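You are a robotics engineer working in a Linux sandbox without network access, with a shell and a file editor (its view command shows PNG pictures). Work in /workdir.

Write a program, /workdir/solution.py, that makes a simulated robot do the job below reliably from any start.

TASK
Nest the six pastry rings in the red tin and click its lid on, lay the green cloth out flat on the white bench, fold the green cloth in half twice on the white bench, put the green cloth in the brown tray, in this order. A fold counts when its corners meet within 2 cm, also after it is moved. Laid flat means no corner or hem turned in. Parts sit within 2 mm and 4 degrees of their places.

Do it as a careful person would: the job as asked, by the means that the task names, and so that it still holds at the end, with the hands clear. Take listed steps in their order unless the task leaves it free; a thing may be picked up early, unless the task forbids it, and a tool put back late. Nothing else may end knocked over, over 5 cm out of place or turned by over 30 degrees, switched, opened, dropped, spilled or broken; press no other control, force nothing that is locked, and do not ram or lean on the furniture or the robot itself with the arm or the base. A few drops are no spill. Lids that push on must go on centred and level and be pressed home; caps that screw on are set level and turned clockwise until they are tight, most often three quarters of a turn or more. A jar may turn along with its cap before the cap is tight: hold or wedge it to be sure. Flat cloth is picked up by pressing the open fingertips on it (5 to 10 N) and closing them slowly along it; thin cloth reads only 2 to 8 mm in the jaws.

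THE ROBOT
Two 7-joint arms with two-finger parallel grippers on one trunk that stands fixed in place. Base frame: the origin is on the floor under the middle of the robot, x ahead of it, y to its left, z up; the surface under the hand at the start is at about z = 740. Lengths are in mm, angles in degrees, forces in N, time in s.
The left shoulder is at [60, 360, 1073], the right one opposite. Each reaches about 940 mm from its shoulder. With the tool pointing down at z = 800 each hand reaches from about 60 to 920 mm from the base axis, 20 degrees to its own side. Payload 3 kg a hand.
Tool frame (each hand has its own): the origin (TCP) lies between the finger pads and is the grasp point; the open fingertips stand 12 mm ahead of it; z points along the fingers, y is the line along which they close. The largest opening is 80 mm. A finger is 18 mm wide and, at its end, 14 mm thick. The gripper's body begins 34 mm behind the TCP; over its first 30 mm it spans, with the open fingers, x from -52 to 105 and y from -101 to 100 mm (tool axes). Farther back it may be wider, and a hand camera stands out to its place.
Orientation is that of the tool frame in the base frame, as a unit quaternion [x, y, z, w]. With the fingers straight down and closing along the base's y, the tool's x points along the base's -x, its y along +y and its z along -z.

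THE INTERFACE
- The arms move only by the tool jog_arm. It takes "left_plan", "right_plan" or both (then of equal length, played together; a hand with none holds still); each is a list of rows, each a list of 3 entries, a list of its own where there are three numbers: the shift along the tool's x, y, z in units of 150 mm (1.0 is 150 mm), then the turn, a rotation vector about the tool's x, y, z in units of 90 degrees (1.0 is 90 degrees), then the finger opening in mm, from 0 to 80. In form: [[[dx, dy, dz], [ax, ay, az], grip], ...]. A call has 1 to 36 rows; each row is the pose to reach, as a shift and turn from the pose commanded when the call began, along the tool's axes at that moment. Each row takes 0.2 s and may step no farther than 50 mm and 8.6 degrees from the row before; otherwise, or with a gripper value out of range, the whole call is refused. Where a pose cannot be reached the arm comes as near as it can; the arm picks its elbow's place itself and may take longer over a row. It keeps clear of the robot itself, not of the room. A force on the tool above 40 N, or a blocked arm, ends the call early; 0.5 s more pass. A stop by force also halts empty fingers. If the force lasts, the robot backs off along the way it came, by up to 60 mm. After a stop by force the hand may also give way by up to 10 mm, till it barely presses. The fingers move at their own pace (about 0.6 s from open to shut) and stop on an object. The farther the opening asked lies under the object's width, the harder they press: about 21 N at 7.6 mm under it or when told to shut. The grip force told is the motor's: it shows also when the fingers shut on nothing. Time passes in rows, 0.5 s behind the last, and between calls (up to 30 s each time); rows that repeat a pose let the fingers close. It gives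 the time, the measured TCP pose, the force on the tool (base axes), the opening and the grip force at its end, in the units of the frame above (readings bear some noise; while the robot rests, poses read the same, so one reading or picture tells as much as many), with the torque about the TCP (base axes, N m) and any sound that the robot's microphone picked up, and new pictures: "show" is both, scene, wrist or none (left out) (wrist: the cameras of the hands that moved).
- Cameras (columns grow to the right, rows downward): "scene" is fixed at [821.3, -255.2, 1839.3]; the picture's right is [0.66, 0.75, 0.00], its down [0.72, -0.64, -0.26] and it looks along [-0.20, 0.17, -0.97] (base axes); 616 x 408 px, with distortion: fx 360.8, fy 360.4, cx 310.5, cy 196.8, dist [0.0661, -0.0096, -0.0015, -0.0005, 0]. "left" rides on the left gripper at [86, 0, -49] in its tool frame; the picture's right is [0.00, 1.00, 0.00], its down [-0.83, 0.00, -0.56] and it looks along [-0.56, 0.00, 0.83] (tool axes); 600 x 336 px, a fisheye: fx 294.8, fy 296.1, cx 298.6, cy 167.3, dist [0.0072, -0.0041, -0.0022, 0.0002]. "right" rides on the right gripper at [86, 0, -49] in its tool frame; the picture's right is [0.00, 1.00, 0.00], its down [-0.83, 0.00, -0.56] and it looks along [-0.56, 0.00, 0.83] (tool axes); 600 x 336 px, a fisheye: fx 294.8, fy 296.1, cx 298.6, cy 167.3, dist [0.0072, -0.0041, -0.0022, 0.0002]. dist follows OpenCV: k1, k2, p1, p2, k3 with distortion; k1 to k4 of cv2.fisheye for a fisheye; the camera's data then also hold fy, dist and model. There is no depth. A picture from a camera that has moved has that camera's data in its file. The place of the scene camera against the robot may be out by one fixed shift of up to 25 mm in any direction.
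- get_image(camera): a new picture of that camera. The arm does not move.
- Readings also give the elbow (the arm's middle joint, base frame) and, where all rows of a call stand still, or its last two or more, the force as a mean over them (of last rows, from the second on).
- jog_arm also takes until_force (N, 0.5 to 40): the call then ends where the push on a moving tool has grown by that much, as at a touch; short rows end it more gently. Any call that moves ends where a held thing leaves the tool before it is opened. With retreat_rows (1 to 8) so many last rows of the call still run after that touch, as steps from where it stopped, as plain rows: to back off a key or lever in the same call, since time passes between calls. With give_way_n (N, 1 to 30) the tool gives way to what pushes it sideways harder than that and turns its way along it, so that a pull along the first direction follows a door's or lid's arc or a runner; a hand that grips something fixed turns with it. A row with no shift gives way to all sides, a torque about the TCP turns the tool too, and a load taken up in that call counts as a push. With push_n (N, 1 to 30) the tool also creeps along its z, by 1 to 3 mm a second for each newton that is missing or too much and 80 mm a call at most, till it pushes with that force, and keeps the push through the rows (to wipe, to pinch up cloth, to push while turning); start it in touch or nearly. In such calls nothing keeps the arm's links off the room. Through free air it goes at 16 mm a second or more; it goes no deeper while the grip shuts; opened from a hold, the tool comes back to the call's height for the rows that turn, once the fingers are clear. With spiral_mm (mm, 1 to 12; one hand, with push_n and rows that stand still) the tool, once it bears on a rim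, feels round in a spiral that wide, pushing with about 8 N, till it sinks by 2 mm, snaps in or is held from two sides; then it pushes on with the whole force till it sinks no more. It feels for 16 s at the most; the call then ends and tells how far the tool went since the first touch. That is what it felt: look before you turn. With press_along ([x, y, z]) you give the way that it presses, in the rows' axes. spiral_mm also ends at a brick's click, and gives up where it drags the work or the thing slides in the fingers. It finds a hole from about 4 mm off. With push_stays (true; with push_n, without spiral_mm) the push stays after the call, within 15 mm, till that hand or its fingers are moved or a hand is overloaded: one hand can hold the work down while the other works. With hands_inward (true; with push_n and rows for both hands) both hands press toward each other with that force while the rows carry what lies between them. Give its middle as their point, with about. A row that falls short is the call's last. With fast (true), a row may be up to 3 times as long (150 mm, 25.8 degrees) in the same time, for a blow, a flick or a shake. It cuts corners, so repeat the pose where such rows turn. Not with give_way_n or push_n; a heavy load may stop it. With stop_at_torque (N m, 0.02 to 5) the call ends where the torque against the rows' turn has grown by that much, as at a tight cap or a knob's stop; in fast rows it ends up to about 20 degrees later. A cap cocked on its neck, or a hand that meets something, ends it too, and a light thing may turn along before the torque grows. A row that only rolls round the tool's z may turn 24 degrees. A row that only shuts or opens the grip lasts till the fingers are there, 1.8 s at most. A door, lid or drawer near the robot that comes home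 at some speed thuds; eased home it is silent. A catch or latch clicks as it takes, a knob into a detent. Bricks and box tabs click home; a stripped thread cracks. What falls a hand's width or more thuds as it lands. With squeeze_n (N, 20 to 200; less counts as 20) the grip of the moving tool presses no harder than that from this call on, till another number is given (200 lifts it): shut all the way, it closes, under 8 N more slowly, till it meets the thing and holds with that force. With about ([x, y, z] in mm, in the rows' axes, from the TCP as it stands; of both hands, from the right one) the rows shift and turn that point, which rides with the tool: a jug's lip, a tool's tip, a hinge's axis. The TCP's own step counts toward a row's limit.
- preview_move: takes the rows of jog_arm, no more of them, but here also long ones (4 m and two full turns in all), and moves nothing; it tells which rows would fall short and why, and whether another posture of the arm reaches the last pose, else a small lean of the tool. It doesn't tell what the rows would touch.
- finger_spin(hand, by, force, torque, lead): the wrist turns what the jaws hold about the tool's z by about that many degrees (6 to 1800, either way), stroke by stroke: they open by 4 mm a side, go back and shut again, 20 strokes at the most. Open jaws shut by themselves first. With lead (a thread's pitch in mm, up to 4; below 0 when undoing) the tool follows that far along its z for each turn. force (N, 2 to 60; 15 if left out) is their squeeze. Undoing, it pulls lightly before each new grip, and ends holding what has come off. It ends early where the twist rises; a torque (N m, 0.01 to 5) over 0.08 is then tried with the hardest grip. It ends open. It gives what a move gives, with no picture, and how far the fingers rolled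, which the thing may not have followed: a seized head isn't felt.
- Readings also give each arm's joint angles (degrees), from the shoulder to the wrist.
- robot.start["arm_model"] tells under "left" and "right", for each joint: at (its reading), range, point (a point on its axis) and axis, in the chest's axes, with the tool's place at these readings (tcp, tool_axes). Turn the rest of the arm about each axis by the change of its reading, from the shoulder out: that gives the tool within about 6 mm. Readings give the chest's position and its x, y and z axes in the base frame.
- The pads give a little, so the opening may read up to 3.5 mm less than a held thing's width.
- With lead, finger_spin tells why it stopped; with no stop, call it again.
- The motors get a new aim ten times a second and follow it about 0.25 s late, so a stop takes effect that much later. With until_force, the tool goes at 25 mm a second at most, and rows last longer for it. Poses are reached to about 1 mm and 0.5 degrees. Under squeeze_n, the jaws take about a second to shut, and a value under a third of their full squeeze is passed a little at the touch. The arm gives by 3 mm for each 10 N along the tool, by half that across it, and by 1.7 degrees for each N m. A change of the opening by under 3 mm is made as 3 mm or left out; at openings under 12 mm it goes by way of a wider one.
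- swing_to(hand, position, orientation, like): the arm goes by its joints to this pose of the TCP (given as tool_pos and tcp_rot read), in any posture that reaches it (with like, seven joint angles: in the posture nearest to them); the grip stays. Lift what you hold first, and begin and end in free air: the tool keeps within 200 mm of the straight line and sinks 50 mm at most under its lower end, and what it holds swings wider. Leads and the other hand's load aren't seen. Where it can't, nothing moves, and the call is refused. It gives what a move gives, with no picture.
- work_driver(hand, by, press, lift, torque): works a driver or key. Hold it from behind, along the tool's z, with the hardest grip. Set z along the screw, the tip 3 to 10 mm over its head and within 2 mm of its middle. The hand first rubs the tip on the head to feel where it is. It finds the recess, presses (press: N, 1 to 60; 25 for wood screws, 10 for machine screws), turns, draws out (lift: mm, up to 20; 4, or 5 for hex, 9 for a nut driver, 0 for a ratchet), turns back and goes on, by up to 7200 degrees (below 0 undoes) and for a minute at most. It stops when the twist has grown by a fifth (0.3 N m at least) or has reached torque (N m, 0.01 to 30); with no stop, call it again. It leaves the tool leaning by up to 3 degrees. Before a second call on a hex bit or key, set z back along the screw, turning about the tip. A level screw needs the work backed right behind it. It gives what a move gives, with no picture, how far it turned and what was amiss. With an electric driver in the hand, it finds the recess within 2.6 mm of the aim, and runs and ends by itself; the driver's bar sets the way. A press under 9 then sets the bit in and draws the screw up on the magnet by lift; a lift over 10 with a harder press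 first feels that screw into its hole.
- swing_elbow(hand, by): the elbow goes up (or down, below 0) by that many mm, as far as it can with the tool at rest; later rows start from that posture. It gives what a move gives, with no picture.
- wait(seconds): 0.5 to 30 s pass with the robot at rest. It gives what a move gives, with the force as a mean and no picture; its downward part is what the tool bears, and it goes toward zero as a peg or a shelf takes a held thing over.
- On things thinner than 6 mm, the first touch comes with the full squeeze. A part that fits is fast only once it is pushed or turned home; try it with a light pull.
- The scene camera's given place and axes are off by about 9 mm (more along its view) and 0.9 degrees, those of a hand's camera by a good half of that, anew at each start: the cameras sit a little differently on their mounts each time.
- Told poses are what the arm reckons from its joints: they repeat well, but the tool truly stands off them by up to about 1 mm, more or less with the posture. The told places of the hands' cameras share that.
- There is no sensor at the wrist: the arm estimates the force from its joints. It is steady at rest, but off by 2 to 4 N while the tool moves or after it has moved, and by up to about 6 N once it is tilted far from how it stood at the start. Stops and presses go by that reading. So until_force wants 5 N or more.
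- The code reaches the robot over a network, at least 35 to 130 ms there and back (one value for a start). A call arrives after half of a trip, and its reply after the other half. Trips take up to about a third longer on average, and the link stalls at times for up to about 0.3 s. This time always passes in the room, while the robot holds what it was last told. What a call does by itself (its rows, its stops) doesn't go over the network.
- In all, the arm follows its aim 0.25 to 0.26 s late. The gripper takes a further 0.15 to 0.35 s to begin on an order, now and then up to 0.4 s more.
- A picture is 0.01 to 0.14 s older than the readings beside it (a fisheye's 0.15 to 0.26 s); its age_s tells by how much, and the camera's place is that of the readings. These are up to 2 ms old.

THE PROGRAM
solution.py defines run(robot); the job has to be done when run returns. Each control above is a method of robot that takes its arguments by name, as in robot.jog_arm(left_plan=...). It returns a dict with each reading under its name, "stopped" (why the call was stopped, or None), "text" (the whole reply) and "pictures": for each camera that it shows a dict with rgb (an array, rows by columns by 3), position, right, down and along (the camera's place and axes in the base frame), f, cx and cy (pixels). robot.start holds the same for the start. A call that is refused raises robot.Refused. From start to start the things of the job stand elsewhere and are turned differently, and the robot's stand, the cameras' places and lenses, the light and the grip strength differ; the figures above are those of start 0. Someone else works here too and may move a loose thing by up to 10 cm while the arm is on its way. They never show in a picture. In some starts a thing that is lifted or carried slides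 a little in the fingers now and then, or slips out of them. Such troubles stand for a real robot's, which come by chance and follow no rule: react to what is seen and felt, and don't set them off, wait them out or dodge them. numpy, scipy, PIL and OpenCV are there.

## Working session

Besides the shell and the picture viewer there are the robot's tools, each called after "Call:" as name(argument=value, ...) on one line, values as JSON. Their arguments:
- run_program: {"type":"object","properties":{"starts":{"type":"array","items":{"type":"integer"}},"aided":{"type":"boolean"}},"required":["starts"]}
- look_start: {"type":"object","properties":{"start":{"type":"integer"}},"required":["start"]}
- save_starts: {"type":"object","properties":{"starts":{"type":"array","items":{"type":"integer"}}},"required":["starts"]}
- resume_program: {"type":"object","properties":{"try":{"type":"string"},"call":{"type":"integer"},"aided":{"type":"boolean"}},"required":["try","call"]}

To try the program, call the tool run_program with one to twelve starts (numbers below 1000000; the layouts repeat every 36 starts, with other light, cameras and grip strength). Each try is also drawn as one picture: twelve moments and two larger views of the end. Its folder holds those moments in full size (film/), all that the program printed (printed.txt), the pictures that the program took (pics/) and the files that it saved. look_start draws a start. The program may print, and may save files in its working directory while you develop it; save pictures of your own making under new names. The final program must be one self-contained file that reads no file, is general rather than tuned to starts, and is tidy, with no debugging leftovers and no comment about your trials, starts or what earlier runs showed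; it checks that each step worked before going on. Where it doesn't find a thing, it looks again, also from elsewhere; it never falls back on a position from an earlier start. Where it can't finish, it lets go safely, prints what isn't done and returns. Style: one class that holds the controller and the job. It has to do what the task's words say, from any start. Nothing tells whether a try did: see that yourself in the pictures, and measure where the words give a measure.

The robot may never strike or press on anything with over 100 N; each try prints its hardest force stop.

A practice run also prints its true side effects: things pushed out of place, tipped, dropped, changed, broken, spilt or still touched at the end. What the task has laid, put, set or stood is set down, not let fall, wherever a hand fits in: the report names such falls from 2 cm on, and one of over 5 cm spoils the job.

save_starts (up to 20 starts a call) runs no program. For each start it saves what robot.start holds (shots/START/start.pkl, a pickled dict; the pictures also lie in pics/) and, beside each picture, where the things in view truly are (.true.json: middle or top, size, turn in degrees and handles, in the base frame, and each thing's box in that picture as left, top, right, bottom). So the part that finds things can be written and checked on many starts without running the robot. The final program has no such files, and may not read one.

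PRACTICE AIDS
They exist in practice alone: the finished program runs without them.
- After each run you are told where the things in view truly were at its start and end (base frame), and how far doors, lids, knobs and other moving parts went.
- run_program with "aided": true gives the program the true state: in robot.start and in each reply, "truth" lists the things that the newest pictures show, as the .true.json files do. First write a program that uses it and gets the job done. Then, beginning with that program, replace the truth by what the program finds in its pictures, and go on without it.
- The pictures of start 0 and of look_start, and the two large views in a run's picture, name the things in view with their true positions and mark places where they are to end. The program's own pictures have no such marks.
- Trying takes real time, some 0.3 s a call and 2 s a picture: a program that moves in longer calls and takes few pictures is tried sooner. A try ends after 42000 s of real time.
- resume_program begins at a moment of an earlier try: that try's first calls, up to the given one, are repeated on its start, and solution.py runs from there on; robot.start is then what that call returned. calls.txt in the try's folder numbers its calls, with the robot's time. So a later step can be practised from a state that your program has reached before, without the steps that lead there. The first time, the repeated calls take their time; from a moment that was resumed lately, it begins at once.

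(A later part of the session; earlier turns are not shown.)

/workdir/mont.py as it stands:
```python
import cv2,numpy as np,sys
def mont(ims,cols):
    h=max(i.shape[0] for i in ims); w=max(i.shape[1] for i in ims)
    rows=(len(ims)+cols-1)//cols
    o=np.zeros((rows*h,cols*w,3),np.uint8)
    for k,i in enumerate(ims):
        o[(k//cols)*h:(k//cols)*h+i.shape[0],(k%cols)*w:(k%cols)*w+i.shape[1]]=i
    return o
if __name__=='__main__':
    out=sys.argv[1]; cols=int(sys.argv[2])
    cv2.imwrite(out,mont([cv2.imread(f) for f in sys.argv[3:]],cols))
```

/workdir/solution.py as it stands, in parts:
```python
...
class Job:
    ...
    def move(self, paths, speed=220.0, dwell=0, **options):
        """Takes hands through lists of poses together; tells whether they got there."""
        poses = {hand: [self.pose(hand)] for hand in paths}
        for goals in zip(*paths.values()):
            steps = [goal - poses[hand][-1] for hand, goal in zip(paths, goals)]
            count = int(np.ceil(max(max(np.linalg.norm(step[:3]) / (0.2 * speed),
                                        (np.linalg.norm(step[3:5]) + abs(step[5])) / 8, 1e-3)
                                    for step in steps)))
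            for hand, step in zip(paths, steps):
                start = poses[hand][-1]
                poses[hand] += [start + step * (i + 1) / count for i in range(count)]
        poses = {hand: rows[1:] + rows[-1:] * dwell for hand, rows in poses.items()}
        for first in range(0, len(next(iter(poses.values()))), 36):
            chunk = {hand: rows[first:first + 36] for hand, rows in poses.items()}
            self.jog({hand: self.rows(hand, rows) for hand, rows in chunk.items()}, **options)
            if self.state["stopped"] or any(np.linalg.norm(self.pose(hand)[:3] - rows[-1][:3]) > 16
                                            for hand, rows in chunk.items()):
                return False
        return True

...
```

Call:
run_program(starts=[2,4,11,19,27,33], aided=true)

```text
start 2: the program ran to its end; ended at 454 s after 294 calls; force stops 0; side effects: dough cloth is still touched; picture: runs/014_start2/film.png
truly, at the start (base frame, mm): red tin middle [715.0, 245.0, 750.0], turned 105.0 degrees; purple pastry ring middle [713.0, 379.0, 755.0], turned -5.0 degrees; green pastry ring middle [658.0, 91.0, 755.0], turned -176.0 degrees; yellow pastry ring middle [704.0, 484.0, 755.0], turned 20.0 degrees; orange pastry ring middle [573.0, 330.0, 755.0], turned -91.0 degrees; pink pastry ring middle [531.0, 128.0, 755.0], turned -32.0 degrees; teal pastry ring middle [776.0, 333.0, 755.0], turned -62.0 degrees; red tin lid middle [821.0, 197.0, 764.0], turned 88.0 degrees; green cloth middle [741.0, -102.0, 760.0], its own corners [[642.0, -7.0, 741.0], [759.0, -34.0, 741.0], [800.0, -105.0, 771.0], [659.0, -190.0, 747.0]], 25% lying open; white bench top [810.0, -60.0, 740.0], turned -90.0 degrees; shift tray top [670.0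, -460.0, 744.0], turned -90.0 degrees; brown tray middle [670.0, -460.0, 755.0], turned -90.0 degrees
truly, at the end (base frame, mm): red tin middle [701.0, 415.0, 750.0], turned 106.0 degrees; red tin lid middle [701.0, 415.0, 774.0], turned 92.0 degrees; green cloth middle [743.0, -103.0, 759.0], its own corners [[642.0, -7.0, 741.0], [759.0, -34.0, 741.0], [810.0, -98.0, 760.0], [665.0, -209.0, 747.0]], 25% lying open; white bench top [810.0, -60.0, 740.0], turned -90.0 degrees; shift tray top [670.0, -460.0, 744.0], turned -90.0 degrees; brown tray middle [670.0, -460.0, 755.0], turned -90.0 degrees
: rows for h, rows in plans.items()}, **options)
                 ~~~~~~~~~~~~~~~~~~^^^^^^^^^^^^^^^^^^^^^^^^^^^^^^^^^^^^^^^^^^^^^^^^^^^^^^^^^^^^^^^
           ~~~~~~~~~~~~^^
Refused: row 5 steps farther than a row can; nothing moved

start 4: the program ran to its end; ended at 287 s after 187 calls; force stops 0; side effects: dough cloth is still touched; picture: runs/014_start4/film.png
truly, at the start (base frame, mm): red tin middle [618.0, 479.0, 750.0], turned 134.0 degrees; purple pastry ring middle [632.0, 147.0, 755.0], turned -34.0 degrees; green pastry ring middle [385.0, 406.0, 755.0], turned 132.0 degrees; yellow pastry ring middle [452.0, 532.0, 755.0], turned -52.0 degrees; orange pastry ring middle [597.0, 350.0, 755.0], turned 101.0 degrees; pink pastry ring middle [788.0, 358.0, 755.0], turned -115.0 degrees; teal pastry ring middle [478.0, 226.0, 755.0], turned 70.0 degrees; red tin lid middle [742.0, 253.0, 764.0], turned -171.0 degrees; green cloth middle [630.0, -8.0, 761.0], its own corners [[556.0, 103.0, 741.0], [654.0, 51.0, 741.0], [678.0, -44.0, 760.0], [614.0, -95.0, 777.0]], 21% lying open; white bench top [660.0, -10.0, 740.0],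 turned -90.0 degrees; shift tray top [520.0, -410.0, 744.0], turned -90.0 degrees; brown tray middle [520.0, -410.0, 755.0], turned -90.0 degrees
truly, at the end (base frame, mm): red tin middle [619.0, 480.0, 750.0], turned 134.0 degrees; purple pastry ring middle [620.0, 480.0, 759.0], turned 44.0 degrees; green pastry ring middle [619.0, 481.0, 759.0], turned 135.0 degrees; yellow pastry ring middle [619.0, 480.0, 759.0], turned -64.0 degrees; red tin lid middle [619.0, 480.0, 774.0], turned -152.0 degrees; green cloth middle [633.0, -10.0, 761.0], its own corners [[556.0, 103.0, 741.0], [654.0, 51.0, 741.0], [688.0, -43.0, 752.0], [626.0, -97.0, 776.0]], 21% lying open; white bench top [660.0, -10.0, 740.0], turned -90.0 degrees; shift tray top [520.0, -410.0, 744.0], turned -90.0 degrees; brown tray middle [520.0, -410.0, 755.0], turned -90.0 degrees
: rows for h, rows in plans.items()}, **options)
                 ~~~~~~~~~~~~~~~~~~^^^^^^^^^^^^^^^^^^^^^^^^^^^^^^^^^^^^^^^^^^^^^^^^^^^^^^^^^^^^^^^
           ~~~~~~~~~~~~^^
Refused: row 4 steps farther than a row can; nothing moved

start 11: the program ran to its end; ended at 496 s after 277 calls; force stops 0; side effects: none; picture: runs/014_start11/film.png
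truly, at the start (base frame, mm): red tin middle [445.0, 109.0, 750.0], turned 116.0 degrees; purple pastry ring middle [598.0, 158.0, 755.0], turned 89.0 degrees; green pastry ring middle [535.0, 517.0, 755.0], turned 68.0 degrees; yellow pastry ring middle [504.0, 224.0, 755.0], turned 92.0 degrees; orange pastry ring middle [500.0, 298.0, 755.0], turned 8.0 degrees; pink pastry ring middle [671.0, 216.0, 755.0], turned 167.0 degrees; teal pastry ring middle [572.0, 329.0, 755.0], turned -117.0 degrees; red tin lid middle [800.0, 67.0, 764.0], turned 158.0 degrees; green cloth middle [660.0, -33.0, 760.0], its own corners [[571.0, 58.0, 741.0], [693.0, 24.0, 741.0], [710.0, -38.0, 774.0], [582.0, -134.0, 751.0]], 22% lying open; white bench top [710.0, -10.0, 740.0], turned -90.0 degrees; shift tray top [570.0, -410.0, 744.0], turned -90.0 degrees; brown tray middle [570.0, -410.0, 755.0], turned -90.0 degrees
truly, at the end (base frame, mm): red tin middle [481.0, 465.0, 750.0], turned 116.0 degrees; red tin lid middle [481.0, 465.0, 774.0], turned -64.0 degrees; green cloth middle [447.0, 274.0, 721.0], its own corners [[744.0, 284.0, 741.0], [402.0, 316.0, 763.0], [310.0, 209.0, 530.0], [341.0, 304.0, 675.0]], 26% lying open; white bench top [710.0, -10.0, 740.0], turned -90.0 degrees; shift tray top [570.0, -410.0, 744.0], turned -90.0 degrees; brown tray middle [570.0, -410.0, 755.0], turned -90.0 degrees

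start 19: the program ran to its end; ended at 390 s after 252 calls; force stops 0; side effects: dough cloth is still touched; picture: runs/014_start19/film.png
truly, at the start (base frame, mm): red tin middle [635.0, 121.0, 750.0], turned -3.0 degrees; purple pastry ring middle [477.0, 257.0, 755.0], turned -156.0 degrees; green pastry ring middle [480.0, 408.0, 755.0], turned 57.0 degrees; yellow pastry ring middle [826.0, 194.0, 755.0], turned 147.0 degrees; orange pastry ring middle [686.0, 433.0, 755.0], turned -130.0 degrees; pink pastry ring middle [693.0, 328.0, 755.0], turned 147.0 degrees; teal pastry ring middle [557.0, 186.0, 755.0], turned 33.0 degrees; red tin lid middle [613.0, 294.0, 764.0], turned -9.0 degrees; green cloth middle [563.0, -111.0, 760.0], its own corners [[504.0, 6.0, 741.0], [612.0, -52.0, 741.0], [669.0, -84.0, 741.0], [541.0, -208.0, 741.0]], 22% lying open; white bench top [710.0, -60.0, 740.0], turned -90.0 degrees; shift tray top [570.0, -460.0, 744.0], turned -90.0 degrees; brown tray middle [570.0, -460.0, 755.0], turned -90.0 degrees
truly, at the end (base frame, mm): red tin middle [637.0, 415.0, 750.0], turned -3.0 degrees; red tin lid middle [637.0, 415.0, 774.0], turned -25.0 degrees; green cloth middle [564.0, -110.0, 758.0], its own corners [[506.0, 1.0, 741.0], [612.0, -52.0, 741.0], [683.0, -89.0, 742.0], [541.0, -208.0, 741.0]], 22% lying open; white bench top [710.0, -60.0, 740.0], turned -90.0 degrees; shift tray top [570.0, -460.0, 744.0], turned -90.0 degrees; brown tray middle [570.0, -460.0, 755.0], turned -90.0 degrees
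: rows for h, rows in plans.items()}, **options)
                 ~~~~~~~~~~~~~~~~~~^^^^^^^^^^^^^^^^^^^^^^^^^^^^^^^^^^^^^^^^^^^^^^^^^^^^^^^^^^^^^^^
           ~~~~~~~~~~~~^^
Refused: row 1 steps farther than a row can; nothing moved

start 27: the program ran to its end; ended at 446 s after 258 calls; force stops 0; side effects: none; picture: runs/014_start27/film.png
truly, at the start (base frame, mm): red tin middle [520.0, 266.0, 750.0], turned -20.0 degrees; purple pastry ring middle [623.0, 287.0, 755.0], turned 5.0 degrees; green pastry ring middle [376.0, 263.0, 755.0], turned -68.0 degrees; yellow pastry ring middle [446.0, 399.0, 755.0], turned -130.0 degrees; orange pastry ring middle [666.0, 416.0, 755.0], turned 42.0 degrees; pink pastry ring middle [537.0, 479.0, 755.0], turned 57.0 degrees; teal pastry ring middle [602.0, 146.0, 755.0], turned 48.0 degrees; red tin lid middle [747.0, 204.0, 764.0], turned -171.0 degrees; green cloth middle [585.0, -75.0, 760.0], its own corners [[497.0, 20.0, 741.0], [618.0, -23.0, 741.0], [642.0, -65.0, 760.0], [501.0, -171.0, 742.0]], 22% lying open; white bench top [660.0, -10.0, 740.0], turned -90.0 degrees; shift tray top [520.0, -410.0, 744.0], turned -90.0 degrees; brown tray middle [520.0, -410.0, 755.0], turned -90.0 degrees
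truly, at the end (base frame, mm): red tin middle [523.0, 465.0, 750.0], turned -26.0 degrees; red tin lid middle [523.0, 465.0, 774.0], turned -176.0 degrees; green cloth middle [457.0, 194.0, 745.0], its own corners [[407.0, -70.0, 753.0], [481.0, 268.0, 741.0], [735.0, 290.0, 756.0], [407.0, 398.0, 741.0]], 44% lying open; white bench top [660.0, -10.0, 740.0], turned -90.0 degrees; shift tray top [520.0, -410.0, 744.0], turned -90.0 degrees; brown tray middle [520.0, -410.0, 755.0], turned -90.0 degrees

start 33: the program ran to its end; ended at 322 s after 214 calls; force stops 0; side effects: dough cloth is still touched; picture: runs/014_start33/film.png
truly, at the start (base frame, mm): red tin middle [708.0, 102.0, 750.0], turned -107.0 degrees; purple pastry ring middle [460.0, 306.0, 755.0], turned -98.0 degrees; green pastry ring middle [636.0, 347.0, 755.0], turned -150.0 degrees; yellow pastry ring middle [726.0, 373.0, 755.0], turned -133.0 degrees; orange pastry ring middle [457.0, 470.0, 755.0], turned -74.0 degrees; pink pastry ring middle [445.0, 115.0, 755.0], turned -66.0 degrees; teal pastry ring middle [608.0, 133.0, 755.0], turned 83.0 degrees; red tin lid middle [724.0, 204.0, 764.0], turned -3.0 degrees; green cloth middle [633.0, -114.0, 762.0], its own corners [[583.0, 3.0, 741.0], [685.0, -64.0, 741.0], [709.0, -104.0, 749.0], [570.0, -204.0, 758.0]], 20% lying open; white bench top [710.0, -60.0, 740.0], turned -90.0 degrees; shift tray top [570.0, -460.0, 744.0], turned -90.0 degrees; brown tray middle [570.0, -460.0, 755.0], turned -90.0 degrees
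truly, at the end (base frame, mm): red tin middle [703.0, 415.0, 750.0], turned -107.0 degrees; red tin lid middle [703.0, 415.0, 774.0], turned -10.0 degrees; green cloth middle [632.0, -113.0, 760.0], its own corners [[586.0, -6.0, 741.0], [684.0, -61.0, 741.0], [709.0, -104.0, 748.0], [570.0, -205.0, 758.0]], 20% lying open; white bench top [710.0, -60.0, 740.0], turned -90.0 degrees; shift tray top [570.0, -460.0, 744.0], turned -90.0 degrees; brown tray middle [570.0, -460.0, 755.0], turned -90.0 degrees
: rows for h, rows in plans.items()}, **options)
                 ~~~~~~~~~~~~~~~~~~^^^^^^^^^^^^^^^^^^^^^^^^^^^^^^^^^^^^^^^^^^^^^^^^^^^^^^^^^^^^^^^
           ~~~~~~~~~~~~^^
Refused: row 1 steps farther than a row can; nothing moved
```

```bash
cd /workdir && sed -i 's|np.linalg.norm(step\[:3\]) / (0.2 \* speed)|np.linalg.norm(step[:3]) / min(0.2 * speed, 48)|' src/30_control.py && for s in 2 4 11 19 27 33; do echo "== $s"; grep -E "FAILED|take_stock|stand_up|slide_tin|gaps empty" runs/014_start$s/log.txt | cut -c1-130; done; for s in 11 27; do sed -n '/RINGS DONE/,$p' runs/014_start$s/log.txt | cut -c1-200; done; python3 mont.py view/a.png 3 runs/014_start11/m*.jpg runs/014_start27/m*.jpg
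```

```text
== 2
[426s p69] slide_tin [700.  415.2 740. ]
[435s p69] gaps empty [[0.0, 0.0, 0.0], [0.0, 0.0, 0.0]]
== 4
[266s p41] gaps empty [[0.0, 0.0, 0.0], [0.0, 0.0, 0.0]]
== 11
[334s p50] slide_tin [481.2 464.  740. ]
[342s p50] gaps empty [[0.0, 0.0, 0.0], [0.0, 0.0, 0.0]]
== 19
[332s p51] slide_tin [637.1 415.5 740. ]
[340s p51] gaps empty [[0.0, 0.0, 0.0], [0.0, 0.0, 0.0]]
== 27
[295s p45] slide_tin [522.  465.7 740. ]
[302s p45] gaps empty [[0.0, 0.0, 0.0], [0.0, 0.0, 0.0]]
== 33
[295s p49] slide_tin [700.6 415.4 740. ]
[303s p49] gaps empty [[0.0, 0.0, 0.0], [0.0, 0.0, 0.0]]
[336s p50] RINGS DONE
[342s p50] gaps empty [[0.0, 0.0, 0.0], [0.0, 0.0, 0.0]]
[347s p51] see_cloth right area 38 (545,-8 a101 b5 r1) (584,-137 a60 b9 r2) (817,-95 a94 b2 r1) (753,18 a87 b3 r3) (709,47 a92 b3 r4) (656,75 a118 b2 r6) (607,65 a162 b0 r6) (556,53 a98 b4 r4)
      own [[571,58,741],[693,24,741],[710,-38,774],[582,-134,751]] open 0.22 top 803.0
[364s p51] pinch right [792.5 -86.6 754.4 162.1   0.2  -0.4] gap 3.6
[369s p52] holds_cloth right 0.55 gap 3.6
[373s p52] trail right gap 3.6
[377s p53] see_cloth left area 60 (457,-412 a123 b2 r1) (622,-430 a89 b3 r1) (656,66 a78 b4 r3) (523,-25 a99 b5 r1) (441,-336 a117 b3 r1)
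      own [[654,65,741],[615,-58,741],[580,-313,855],[463,-276,786]] open 0.28 top 938.0
[390s p53] pinch left [ 647.5   40.9  754.3 -111.2   -0.2    0.3] gap 2.6
[402s p54] holds_cloth left 0.54 gap 2.6
[406s p54] trail left gap 2.6
[411s p55] see_cloth right area 74 (459,84 a143 b15 r5) (556,-68 a90 b3 r0) (658,345 a118 b4 r1) (610,459 a93 b2 r1) (506,453 a109 b2 r2)
      own [[572,478,922],[607,307,741],[556,-67,742],[464,77,758]] open 0.39 top 929.0
[424s p55] pinch right [559.3 -41.9 754.   82.3  -0.2  -0.3] gap 2.6
[432s p55] stretch 599 gaps 2.6 2.6 F [0.4, -3.3, 0.4] [-0.2, 1.5, 0.0]
[435s p56] gaps held [[2.6, 2.6, 2.6], [2.6, 2.6, 2.6]]
[446s p57] see_cloth right area 82 (414,-262 a38 b13 r1) (682,118 a106 b2 r2) (427,323 a56 b7 r1)
      own [[423,349,752],[674,121,741],[411,-268,743],[513,-101,741]] open 0.49 top 764.0
[462s p57] pinch right [656.6 119.6 754.2 178.3  -0.1  -0.2] gap 0.0
[472s p57] stretch 500 gaps 2.6 0.0 F [0.0, -0.8, -1.3] [0.4, 0.6, 1.5]
[472s p59] holds_cloth left 0.61 gap 2.6
[472s p60] holds_cloth right 0.00 gap 0.0
[495s p61] see_cloth left area 38 (373,220 a95 b2 r1) (741,278 a30 b18 r1) (384,400 a116 b3 r1) (350,365 a130 b6 r3)
      own [[744,284,741],[402,316,763],[310,209,530],[341,304,675]] open 0.26 top 769.0
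[495s p62] END real 1339
[297s p45] RINGS DONE
[302s p45] gaps empty [[0.0, 0.0, 0.0], [0.0, 0.0, 0.0]]
[307s p46] see_cloth right area 40 (467,-44 a107 b5 r1) (500,-170 a87 b3 r2) (532,-212 a136 b3 r1) (698,-28 a94 b3 r1) (638,4 a109 b3 r7) (464,10 a93 b2 r3)
      own [[497,20,741],[618,-23,741],[642,-65,760],[501,-171,742]] open 0.22 top 808.0
[321s p46] pinch right [483.8  -5.3 755.2 -39.4  -0.2  -0.2] gap 2.0
[327s p47] holds_cloth right 0.82 gap 2.0
[332s p47] trail right gap 2.0
[335s p48] see_cloth left area 53 (468,-360 a115 b2 r1) (581,-370 a97 b1 r1) (612,-160 a104 b7 r6) (527,64 a80 b5 r1)
      own [[531,-396,833],[605,-150,741],[526,67,748],[581,-186,744]] open 0.27 top 944.0
[348s p48] pinch left [527.6  37.4 754.2 -89.1  -0.1   0.1] gap 2.6
[361s p49] holds_cloth left 0.67 gap 2.6
[365s p49] trail left gap 2.6
[369s p50] see_cloth right area 61 (547,-62 a87 b4 r1) (595,461 a97 b1 r1) (507,464 a94 b4 r1)
      own [[547,-59,743],[633,107,741],[552,483,927],[605,212,743]] open 0.31 top 927.0
[383s p50] pinch right [549.2 -34.7 753.8  87.2   0.    0.2] gap 2.9
[390s p50] stretch 599 gaps 2.6 2.9 F [-1.1, -3.1, -0.1] [0.3, 2.6, -0.4]
[394s p51] gaps held [[2.6, 2.6, 2.6], [2.9, 2.9, 2.9]]
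[405s p52] see_cloth right area 101 (408,-279 a37 b4 r2) (672,-54 a93 b3 r0) (675,131 a88 b3 r1) (411,326 a60 b9 r3)
      own [[417,-267,759],[673,-54,741],[406,354,757],[673,131,749]] open 0.59 top 759.0
[420s p52] pinch right [646.3 -50.2 754.3 174.3  -0.   -0.3] gap 1.1
[428s p52] stretch 500 gaps 2.4 0.7 F [-0.7, 0.8, -1.0] [0.8, 0.8, -0.2]
[428s p54] holds_cloth left 0.85 gap 2.4
[428s p55] holds_cloth right 0.00 gap 0.7
[446s p56] see_cloth left area 67 (405,-63 a43 b9 r1) (733,295 a39 b8 r2) (410,395 a96 b2 r1)
      own [[407,-70,753],[481,268,741],[735,290,756],[407,398,741]] open 0.44 top 771.0
[446s p57] END real 1298
```

```bash
cd /workdir && ls src dev runs && wc -l src/*.py && cat src/10_head.py
```

```text
dev:
base.py
c1.py
c2.py
cd.py
cl.py
dev.py
e1.py
e2.py
e3.py
e4.py
kin.py
off.py
r4.py
t1.py
t10.py
t11.py
t2.py
t3.py
t4.py
t5.py
t6.py
t7.py
t8.py
t9.py

runs:
003_start5
004_start1
004_start3
004_start5
004_start6
005_start1
005_start10
005_start15
005_start17
005_start24
005_start3
005_start5
005_start6
006_start10
007_start10
008_start1
008_start13
008_start14
008_start29
008_start6
008_start9
009_start0
009_start1
009_start13
009_start14
009_start18
009_start21
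009_start25
009_start26
009_start29
009_start34
009_start6
009_start9
010_start0
010_start14
010_start21
010_start6
010_start9
011_start10
012_start10
013_start1
014_start11
014_start19
014_start2
014_start27
014_start33
014_start4

src:
10_head.py
20_cloth_vision.py
30_control.py
40_rings.py
50_cloth.py
  411 src/10_head.py
   68 src/20_cloth_vision.py
  162 src/30_control.py
  427 src/40_rings.py
  118 src/50_cloth.py
 1186 total
"""Nest the pastry rings, close the tin, then spread, fold and stow the cloth.

Lengths are in mm and angles in degrees, in the robot's base frame.  A pose is
[x, y, z, yaw, tilt, roll]: all angles zero is the tool pointing down with its
camera on the robot's side, and a positive tilt raises the camera's side.
"""
from types import SimpleNamespace

import cv2
import numpy as np
from scipy.ndimage import gaussian_filter1d, minimum_filter1d
from scipy.optimize import least_squares
from scipy.spatial.transform import Rotation

LEFT, RIGHT = "left", "right"
HANDS = (LEFT, RIGHT)
SIDE = {LEFT: 1, RIGHT: -1}
OTHER = {LEFT: RIGHT, RIGHT: LEFT}
DOWN = np.diag([-1.0, 1.0, -1.0])
UP = np.array([0.0, 0.0, 1.0])

BENCH_Z = 740.0
TIP = 12.0                  # fingertips ahead of the TCP
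CAMERA = np.array([86.0, 0.0, -49.0])       # a hand's camera, in its tool frame
TILTS = (0, 10, 19, 27)     # a leaning hand reaches farther
TIN_FLOOR = 3.0
LID_SEAT = 10.0             # the closed lid's lower edge above the bench
KNOB_TOP = 49.0
KNOB = 22.0
SAFE_Z = 880.0              # a hand at this height clears all that lies on the bench

CLOTH = (500.0, 350.0)
PRESS_Z = BENCH_Z + TIP     # the TCP when the fingertips touch the bench

CELL = 2.0                  # maps of the bench: rows along x, columns along y
MAP_ORIGIN = np.array([150.0, -760.0])
MAP_SHAPE = (460, 720)

# Hue range and least saturation of each colour, after white balance.
COLOURS = {
    "teal": (168, 205, 0.25), "pink": (322, 352, 0.22), "orange": (11, 29, 0.42),
    "yellow": (33, 58, 0.30), "green": (95, 134, 0.20), "purple": (245, 290, 0.20),
    "red": (350, 370, 0.36), "brown": (7, 32, 0.22), "cloth": (115, 166, 0.17),
}
# Colour, radius and height of the round things; for the tin, of its red band.
ROUND = {
    "teal": ("teal", 11.4, 30.0), "pink": ("pink", 14.8, 30.0),
    "orange": ("orange", 18.3, 30.0), "yellow": ("yellow", 21.8, 30.0),
    "green": ("green", 25.3, 30.0), "purple": ("purple", 28.8, 30.0),
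    "lid": ("red", 36.4, 28.4), "tin": ("red", 36.1, 10.3),
}
RINGS = ("teal", "pink", "orange", "yellow", "green", "purple")


class Failed(Exception):
    """A step of the job could not be done."""


# ---------------------------------------------------------------- geometry

def unit(v):
    v = np.asarray(v, float)
    return v / np.maximum(np.linalg.norm(v, axis=-1, keepdims=True), 1e-9)


def heading(v):
    return float(np.degrees(np.arctan2(v[1], v[0])))


def direction(angle):
    return np.array([np.cos(np.radians(angle)), np.sin(np.radians(angle))])


def across(v):
    """The plane vector v turned a quarter turn to the left."""
    return np.array([-v[1], v[0]])


def wrap(angle, period=360.0):
    return (angle + period / 2) % period - period / 2


def pose_at(xy, z, yaw=0.0, tilt=0.0, roll=0.0):
    return np.array([xy[0], xy[1], z, yaw, tilt, roll], float)


def raised(pose, z):
    return np.r_[pose[:2], z, pose[3:]]


def shifted(pose, by):
    return pose + np.r_[by, np.zeros(6 - len(by))]


def tool_axes(pose):
    """The tool's axes in the base frame, as columns."""
    (sa, sb, sc), (ca, cb, cc) = np.sin(np.radians(pose[3:])), np.cos(np.radians(pose[3:]))
    return np.array([[ca * cb, ca * sb * sc - sa * cc, ca * sb * cc + sa * sc],
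                     [sa * cb, sa * sb * sc + ca * cc, sa * sb * cc - ca * sc],
                     [-sb, cb * sc, cb * cc]]) @ DOWN


# ---------------------------------------------------------------- pictures

def lens_angle(shot, theta):
    k, t2 = shot.dist, theta * theta
    return theta * (1 + t2 * (k[0] + t2 * (k[1] + t2 * (k[2] + t2 * k[3]))))


def project(shot, points):
    """Pixels at which a hand camera sees points."""
    local = (np.asarray(points, float) - shot.eye) @ shot.axes.T
    radial = np.maximum(np.hypot(local[..., 0], local[..., 1]), 1e-9)
    scale = lens_angle(shot, np.minimum(np.arctan2(radial, local[..., 2]), 1.6)) / radial
    return local[..., :2] * scale[..., None] * shot.focal + shot.centre


def unproject(shot, pixels, z):
    """Where the rays through pixels meet the level z."""
    plane = (np.asarray(pixels, float) - shot.centre) / shot.focal
    seen = np.maximum(np.linalg.norm(plane, axis=-1), 1e-9)
    theta = seen
    for _ in range(4):
        theta = theta + seen - lens_angle(shot, theta)
    rays = np.concatenate([plane * (np.sin(theta) / seen)[..., None],
                           np.cos(theta)[..., None]], axis=-1) @ shot.axes
    return shot.eye + rays * ((z - shot.eye[2]) / np.minimum(rays[..., 2:], -1e-3))


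def sample(image, pixels, outside=0.0):
    """An image's values at pixels, interpolated."""
    flat = np.asarray(pixels, np.float32).reshape(-1, 2)
    rows = np.resize(flat, (-(-len(flat) // 512), 512, 2))
    values = cv2.remap(image, rows, None, cv2.INTER_LINEAR,
                       borderMode=cv2.BORDER_CONSTANT, borderValue=outside)
    return values.ravel()[:len(flat)].reshape(np.shape(pixels)[:-1])


def correct_mount(shot, offset):
    """Applies a calibration: the mount's shift and turn, and how far blur moves an edge."""
    shot.eye = shot.told_eye + offset[:3] @ shot.told_axes
    shot.axes = Rotation.from_rotvec(offset[3:6], degrees=True).as_matrix() @ shot.told_axes
    shot.fringe = offset[6]


def bench_tint(rgb):
    """The colour cast of a picture that shows mostly bench."""
    pixels = rgb[20:240:4, 60:-60:4].reshape(-1, 3).astype(np.float32) + 1
    pixels = pixels[pixels.mean(axis=1) > np.percentile(pixels.mean(axis=1), 55)]
    return np.median(pixels / pixels.mean(axis=1, keepdims=True), axis=0)


def make_shot(picture, hand, pose, gap, tint, offset):
    """A hand camera's picture, white-balanced, with its geometry and blind spots."""
    rgb = cv2.GaussianBlur(picture["rgb"].astype(np.float32), (0, 0), 0.7) / tint
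    hsv = cv2.cvtColor((rgb / 255).astype(np.float32), cv2.COLOR_RGB2HSV)
    light = (picture["rgb"] / (255 * tint)).astype(np.float32) ** 2.2
    shot = SimpleNamespace(
        purity=cv2.GaussianBlur(np.ptp(light, axis=2), (0, 0), 0.7) * 400,
        hand=hand, pose=pose, hue=hsv[..., 0], saturation=hsv[..., 1],
        chroma=np.ptp(rgb, axis=2).astype(np.float32), grey=rgb.mean(axis=2).astype(np.float32),
        told_eye=np.array(picture["position"], float),
        told_axes=np.array([picture["right"], picture["down"], picture["along"]], float),
        focal=np.array([picture["f"], picture["fy"]]), dist=picture["dist"],
        centre=np.array([picture["cx"], picture["cy"]]), masks={}, lookups={})
    correct_mount(shot, offset)
    blind = np.zeros(shot.hue.shape, np.uint8)
    for side in (-1, 1):
        finger = np.array([[x, side * (gap / 2 + y), z] for x in (-11, 11)
                           for y, z in ((0, 13), (15, 13), (0, -14), (20, -6), (42, -34))])
        hull = cv2.convexHull(project(shot, pose[:3] + finger @ tool_axes(pose).T).astype(np.int32))
        cv2.fillConvexPoly(blind, hull, 1)
    blind = cv2.dilate(blind, np.ones((3, 3), np.uint8), iterations=5 if offset.any() else 16)
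    rows, columns = np.indices(blind.shape)
    blind[np.hypot(columns - shot.centre[0], rows - shot.centre[1]) > 305] = 1
    shot.visible = (1 - blind).astype(np.float32)
    return shot


def colour_mask(shot, colour):
    if colour not in shot.masks:
        low, high, saturation = COLOURS[colour]
        mask = ((shot.hue - low) % 360 < high - low) & (shot.saturation > saturation)
        shot.masks[colour] = (mask & (shot.chroma > 5)).astype(np.float32)
    return shot.masks[colour]


def to_cells(xy):
    """Map pixels (column, row) of places on the bench."""
    return ((np.asarray(xy)[..., :2] - MAP_ORIGIN) / CELL)[..., ::-1]


def to_bench(cells):
    return np.asarray(cells, float)[..., ::-1] * CELL + MAP_ORIGIN


def map_of(shot, image, z=BENCH_Z + 2):
    """An image of a shot, laid out on the bench's map."""
    if z not in shot.lookups:
        xy = to_bench(np.indices(MAP_SHAPE)[::-1].transpose(1, 2, 0))
        shot.lookups[z] = project(shot, np.dstack([xy, np.full(MAP_SHAPE, z)])).astype(np.float32)
    return cv2.remap(image, shot.lookups[z], None, cv2.INTER_LINEAR)


def disc(size):
    return cv2.getStructuringElement(cv2.MORPH_ELLIPSE, (size, size))


# ---------------------------------------------------------------- round things

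def label(name):
    return name + " ring" if name in RINGS else name


def width(name):
    """How wide a thing is where it is held."""
    return KNOB if name == "lid" else 2 * ROUND[name][1]


def hold_height(name):
    """The TCP above the foot of a held thing."""
    return 47.0 if name == "lid" else 32.0


def close_views(grasp):
    """Poses above a grasp, to either side, from which the camera sees the thing's wall well."""
    axes = tool_axes(grasp)
    behind = np.linalg.norm((axes @ CAMERA)[:2])
    aside = np.sqrt(max(0.0, (84 + 1.2 * grasp[4]) ** 2 - behind ** 2))
    return [shifted(grasp, side * axes[:, 1] + 48 * UP) for side in {-aside, aside}]


def sight(shot, point):
    """The level direction in which a camera sees a point."""
    return unit((point - shot.eye) * [1, 1, 0])


def cross_bearings(shots, readings, point=None):
    """A vector, and the error along the line of sight that its readings in several shots share."""
    sights = [sight(shot, readings[0] if point is None else point) for shot in shots]
    terms = np.vstack([np.c_[np.eye(3), along] for along in sights])
    solution = np.linalg.lstsq(terms, np.ravel(readings), rcond=None)[0]
    return np.r_[solution[:2], readings[0][2]], solution[3]


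def outline(shot, name, foot, axis=UP):
    """Points on a round thing's silhouette, from its foot, and their normals in the picture."""
    _, radius, height = ROUND[name]
    first = unit(np.cross(axis, [0.3, 1.0, 0.7]))
    angles = np.linspace(0, 2 * np.pi, 64, endpoint=False)[:, None]
    radial = np.cos(angles) * first + np.sin(angles) * np.cross(axis, first)
    view = shot.eye - foot
    along = view @ axis
    facing = radial @ view > radius
    on_foot = facing if along > 0 else ~facing
    on_top = ~facing if along > height else facing
    if 0 < along <= height:
        on_foot = on_top = facing
    if name == "tin":
        on_top = np.zeros_like(facing)
    nested = name in RINGS and abs(foot[2] - BENCH_Z - TIN_FLOOR) < 1e-6
    if nested:                              # the tin hides the lower part of the wall
        on_foot = np.zeros_like(facing)
    points = [radial[on_foot] * radius, radial[on_top] * radius + axis * height]
    tangents = [np.cross(axis, radial[on_foot]), np.cross(axis, radial[on_top])]
    level = view - along * axis
    if np.linalg.norm(level) > radius + 1:
        cosine = radius / np.linalg.norm(level)
        steps = np.arange(17.5 if nested else 2.5, height - 1, 3.0)[:, None]
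        for side in (-1, 1):
            edge = cosine * unit(level) + side * np.sqrt(1 - cosine ** 2) * np.cross(axis, unit(level))
            points.append(edge * radius + steps * axis)
            tangents.append(np.tile(axis, (len(steps), 1)))
    points, tangents = np.vstack(points), np.vstack(tangents)
    pixels = project(shot, foot + points)
    normals = unit(project(shot, foot + points + 0.2 * tangents) - pixels)[:, ::-1] * [1, -1]
    outward = pixels - project(shot, foot + axis * height / 2)
    return points, normals * np.sign((normals * outward).sum(axis=1))[:, None]


def find_edges(shot, name, foot, axis=UP, reach=4.0):
    """Pairs a thing's silhouette with the edges of its colour in the picture."""
    points, normals = outline(shot, name, foot, axis)
    if len(points) < 8:
        return SimpleNamespace(points=points[:0], normals=normals[:0], pixels=normals[:0], seen=0)
    pixels = project(shot, foot + points)
    steps = np.arange(-reach - 3, reach + 3.1, 0.5)
    lines = pixels[:, None] + steps[:, None] * normals[:, None]
    seen = sample(shot.visible, lines[:, [len(steps) // 2 - 6, len(steps) // 2 + 6]]).min(axis=1) > 0.9
    total = np.cumsum(sample(colour_mask(shot, ROUND[name][0]), lines), axis=1)
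    drop = (2 * total[:, 4:-4] - total[:, :-8] - total[:, 8:]) / 4
    best = np.argmax(drop - 0.02 * np.abs(steps[4:-4]), axis=1)
    rows = np.arange(len(points))
    chroma = sample(shot.purity, lines)
    window = np.clip(best[:, None] + np.arange(-1, 9), 0, len(steps) - 2)
    fall = np.maximum(chroma[rows[:, None], window] - chroma[rows[:, None], window + 1], 0) ** 2
    shift = ((steps[window] + 0.25) * fall).sum(axis=1) / np.maximum(fall.sum(axis=1), 1e-6)
    found = pixels + shift[:, None] * normals
    good = seen & (drop[rows, best] > 0.5) & (fall.sum(axis=1) > 0.02) & (sample(shot.visible, found) > 0.9)
    return SimpleNamespace(points=points[good], normals=normals[good], pixels=found[good],
                           seen=int(seen.sum()))


def edge_errors(shot, edges, foot, turn=None):
    points = edges.points if turn is None else edges.points @ turn.T
    return ((project(shot, foot + points) - edges.pixels) * edges.normals).sum(axis=1) + shot.fringe


def fit_round(shot, name, foot, shifts=np.eye(3)[:2], axis=UP, hinges=(), reaches=(6, 3, 2)):
    """Fits a round thing's silhouette; it may shift along `shifts` and turn about `hinges`."""
    foot, count = np.array(foot, float), len(shifts)
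    hinges = np.reshape(hinges, (-1, 3))
    # The last unknown swells the silhouette: light and shade move a colour's edge a little.
    stiffness = np.r_[np.full(count + len(hinges), 0.03), 4.0 if count == 3 or name == "tin" else 0.8]

    def turn(x):
        return Rotation.from_rotvec(x[count:-1] @ hinges, degrees=True).as_matrix()

    def errors(x):
        return np.r_[edge_errors(shot, edges, foot + x[:count] @ shifts, turn(x)) + x[-1], stiffness * x]

    for reach in reaches:
        edges = find_edges(shot, name, foot, axis, reach)
        if len(edges.points) < 10:
            return SimpleNamespace(foot=foot, axis=axis, match=0.0, count=0)
        result = least_squares(errors, np.zeros(len(stiffness)), loss="soft_l1", f_scale=0.4, max_nfev=15)
        foot, axis = foot + result.x[:count] @ shifts, turn(result.x) @ axis
    pixel = np.linalg.norm(foot - shot.eye) / shot.focal[0]
    close = int((np.abs(result.fun[:len(edges.points)]) < max(1.1, 0.55 / pixel)).sum())
    match = close / max(edges.seen, 24) if abs(result.x[-1]) < 1.3 + 0.7 / pixel else 0.0
    return SimpleNamespace(foot=foot, axis=axis, match=match, count=close)


def detect_round(shot, name, z=BENCH_Z):
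    """Fits of an upright round thing at the patches of its colour, the best first."""
    colour, radius, height = ROUND[name]
    mask = colour_mask(shot, colour)
    patches = cv2.dilate((mask * shot.visible).astype(np.uint8), np.ones((3, 3), np.uint8))
    _, _, stats, centres = cv2.connectedComponentsWithStats(patches)
    span = np.linspace(-1, 1, 21) * (radius + 15)
    grid = np.stack(np.meshgrid(span, span, [0.0]), axis=-1).reshape(-1, 3)
    fits = []
    for index in 1 + np.argsort(-stats[1:, cv2.CC_STAT_AREA])[:5]:
        guess = np.r_[unproject(shot, centres[index], z + height / 2)[:2], z]
        if stats[index, cv2.CC_STAT_AREA] < 30 or np.linalg.norm(guess - shot.eye) > 850:
            continue
        points, normals = outline(shot, name, guess)
        if len(points) < 8:
            continue
        pixels = project(shot, guess + grid[:, None] + points[::2])
        margin = max(1.2, 0.6 * (span[1] - span[0]) * shot.focal[0] / np.linalg.norm(guess - shot.eye))
        score = (sample(mask, pixels - margin * normals[::2])
                 * (1 - sample(mask, pixels + margin * normals[::2], 1.0))).sum(axis=1)
        fit = fit_round(shot, name, guess + grid[np.argmax(score)], reaches=(3 * margin + 2, 3, 2))
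        if name == "tin" and sample(mask, project(shot, fit.foot + 20 * UP)) > 0.5:
            continue
        if fit.match > 0.45:
            fits.append(fit)
    return sorted(fits, key=lambda fit: -fit.match)


def detect_lying(shot, name):
    """The best fit of a ring that lies on its side, or None."""
    colour, radius, height = ROUND[name]
    mask = (colour_mask(shot, colour) * shot.visible).astype(np.uint8)
    _, _, stats, centres = cv2.connectedComponentsWithStats(cv2.dilate(mask, np.ones((5, 5), np.uint8)))
    fits = []
    for index in 1 + np.argsort(-stats[1:, cv2.CC_STAT_AREA])[:2]:
        middle = unproject(shot, centres[index], BENCH_Z + radius)
        if stats[index, cv2.CC_STAT_AREA] > 80 and np.linalg.norm(middle - shot.eye) < 600:
            for angle in range(0, 180, 20):
                axis = np.r_[direction(angle), 0.0]
                fits.append(fit_round(shot, name, middle - axis * height / 2, axis=axis, hinges=[UP],
                                      reaches=(12, 6, 3, 2)))
    return max((fit for fit in fits if fit.match > 0.65), key=lambda fit: fit.match, default=None)


def hide_round(shot, name, foot, axis):
    """Marks what a round thing covers in a picture as not visible."""
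    hull = cv2.convexHull(project(shot, foot + outline(shot, name, foot, axis)[0]).astype(np.int32))
    cv2.fillConvexPoly(shot.visible, hull, 0.0)
    cv2.polylines(shot.visible, [hull], True, 0.0, 5)


def adjust_mounts(shots, places, offsets):
    """Refines the cameras' mounts and the things' places together, from many views."""
    names, hands = list(places), sorted({shot.hand for shot in shots})
    prior = np.tile([0.1] * 3 + [1.0] * 4, len(hands))
    x = np.r_[np.ravel([offsets[hand] for hand in hands]), np.ravel([places[n][:2] for n in names])]

    def unpack(x):
        mounts = dict(zip(hands, x[:len(prior)].reshape(-1, 7)))
        for shot in shots:
            correct_mount(shot, mounts[shot.hand])
        return mounts, {n: np.r_[xy, BENCH_Z] for n, xy in zip(names, x[len(prior):].reshape(-1, 2))}

    def errors(x):
        feet = unpack(x)[1]
        return np.concatenate([edge_errors(shot, edges, feet[name]) for shot, name, edges in pairs]
                              + [prior * x[:len(prior)], 0.01 * (x - first)])

    for slack in (25, 6):
        feet, pairs, first = unpack(x)[1], [], x.copy()
        for shot in shots:
            for name in names:
                fit = fit_round(shot, name, feet[name], reaches=(12, 4, 2))
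                if fit.match > 0.6 and name != "tin" and np.linalg.norm(fit.foot - feet[name]) < slack:
                    pairs.append((shot, name, find_edges(shot, name, fit.foot, reach=2)))
        result = least_squares(errors, x, loss="soft_l1", f_scale=0.5, max_nfev=30, x_scale="jac")
        x = result.x
    return unpack(x)
```

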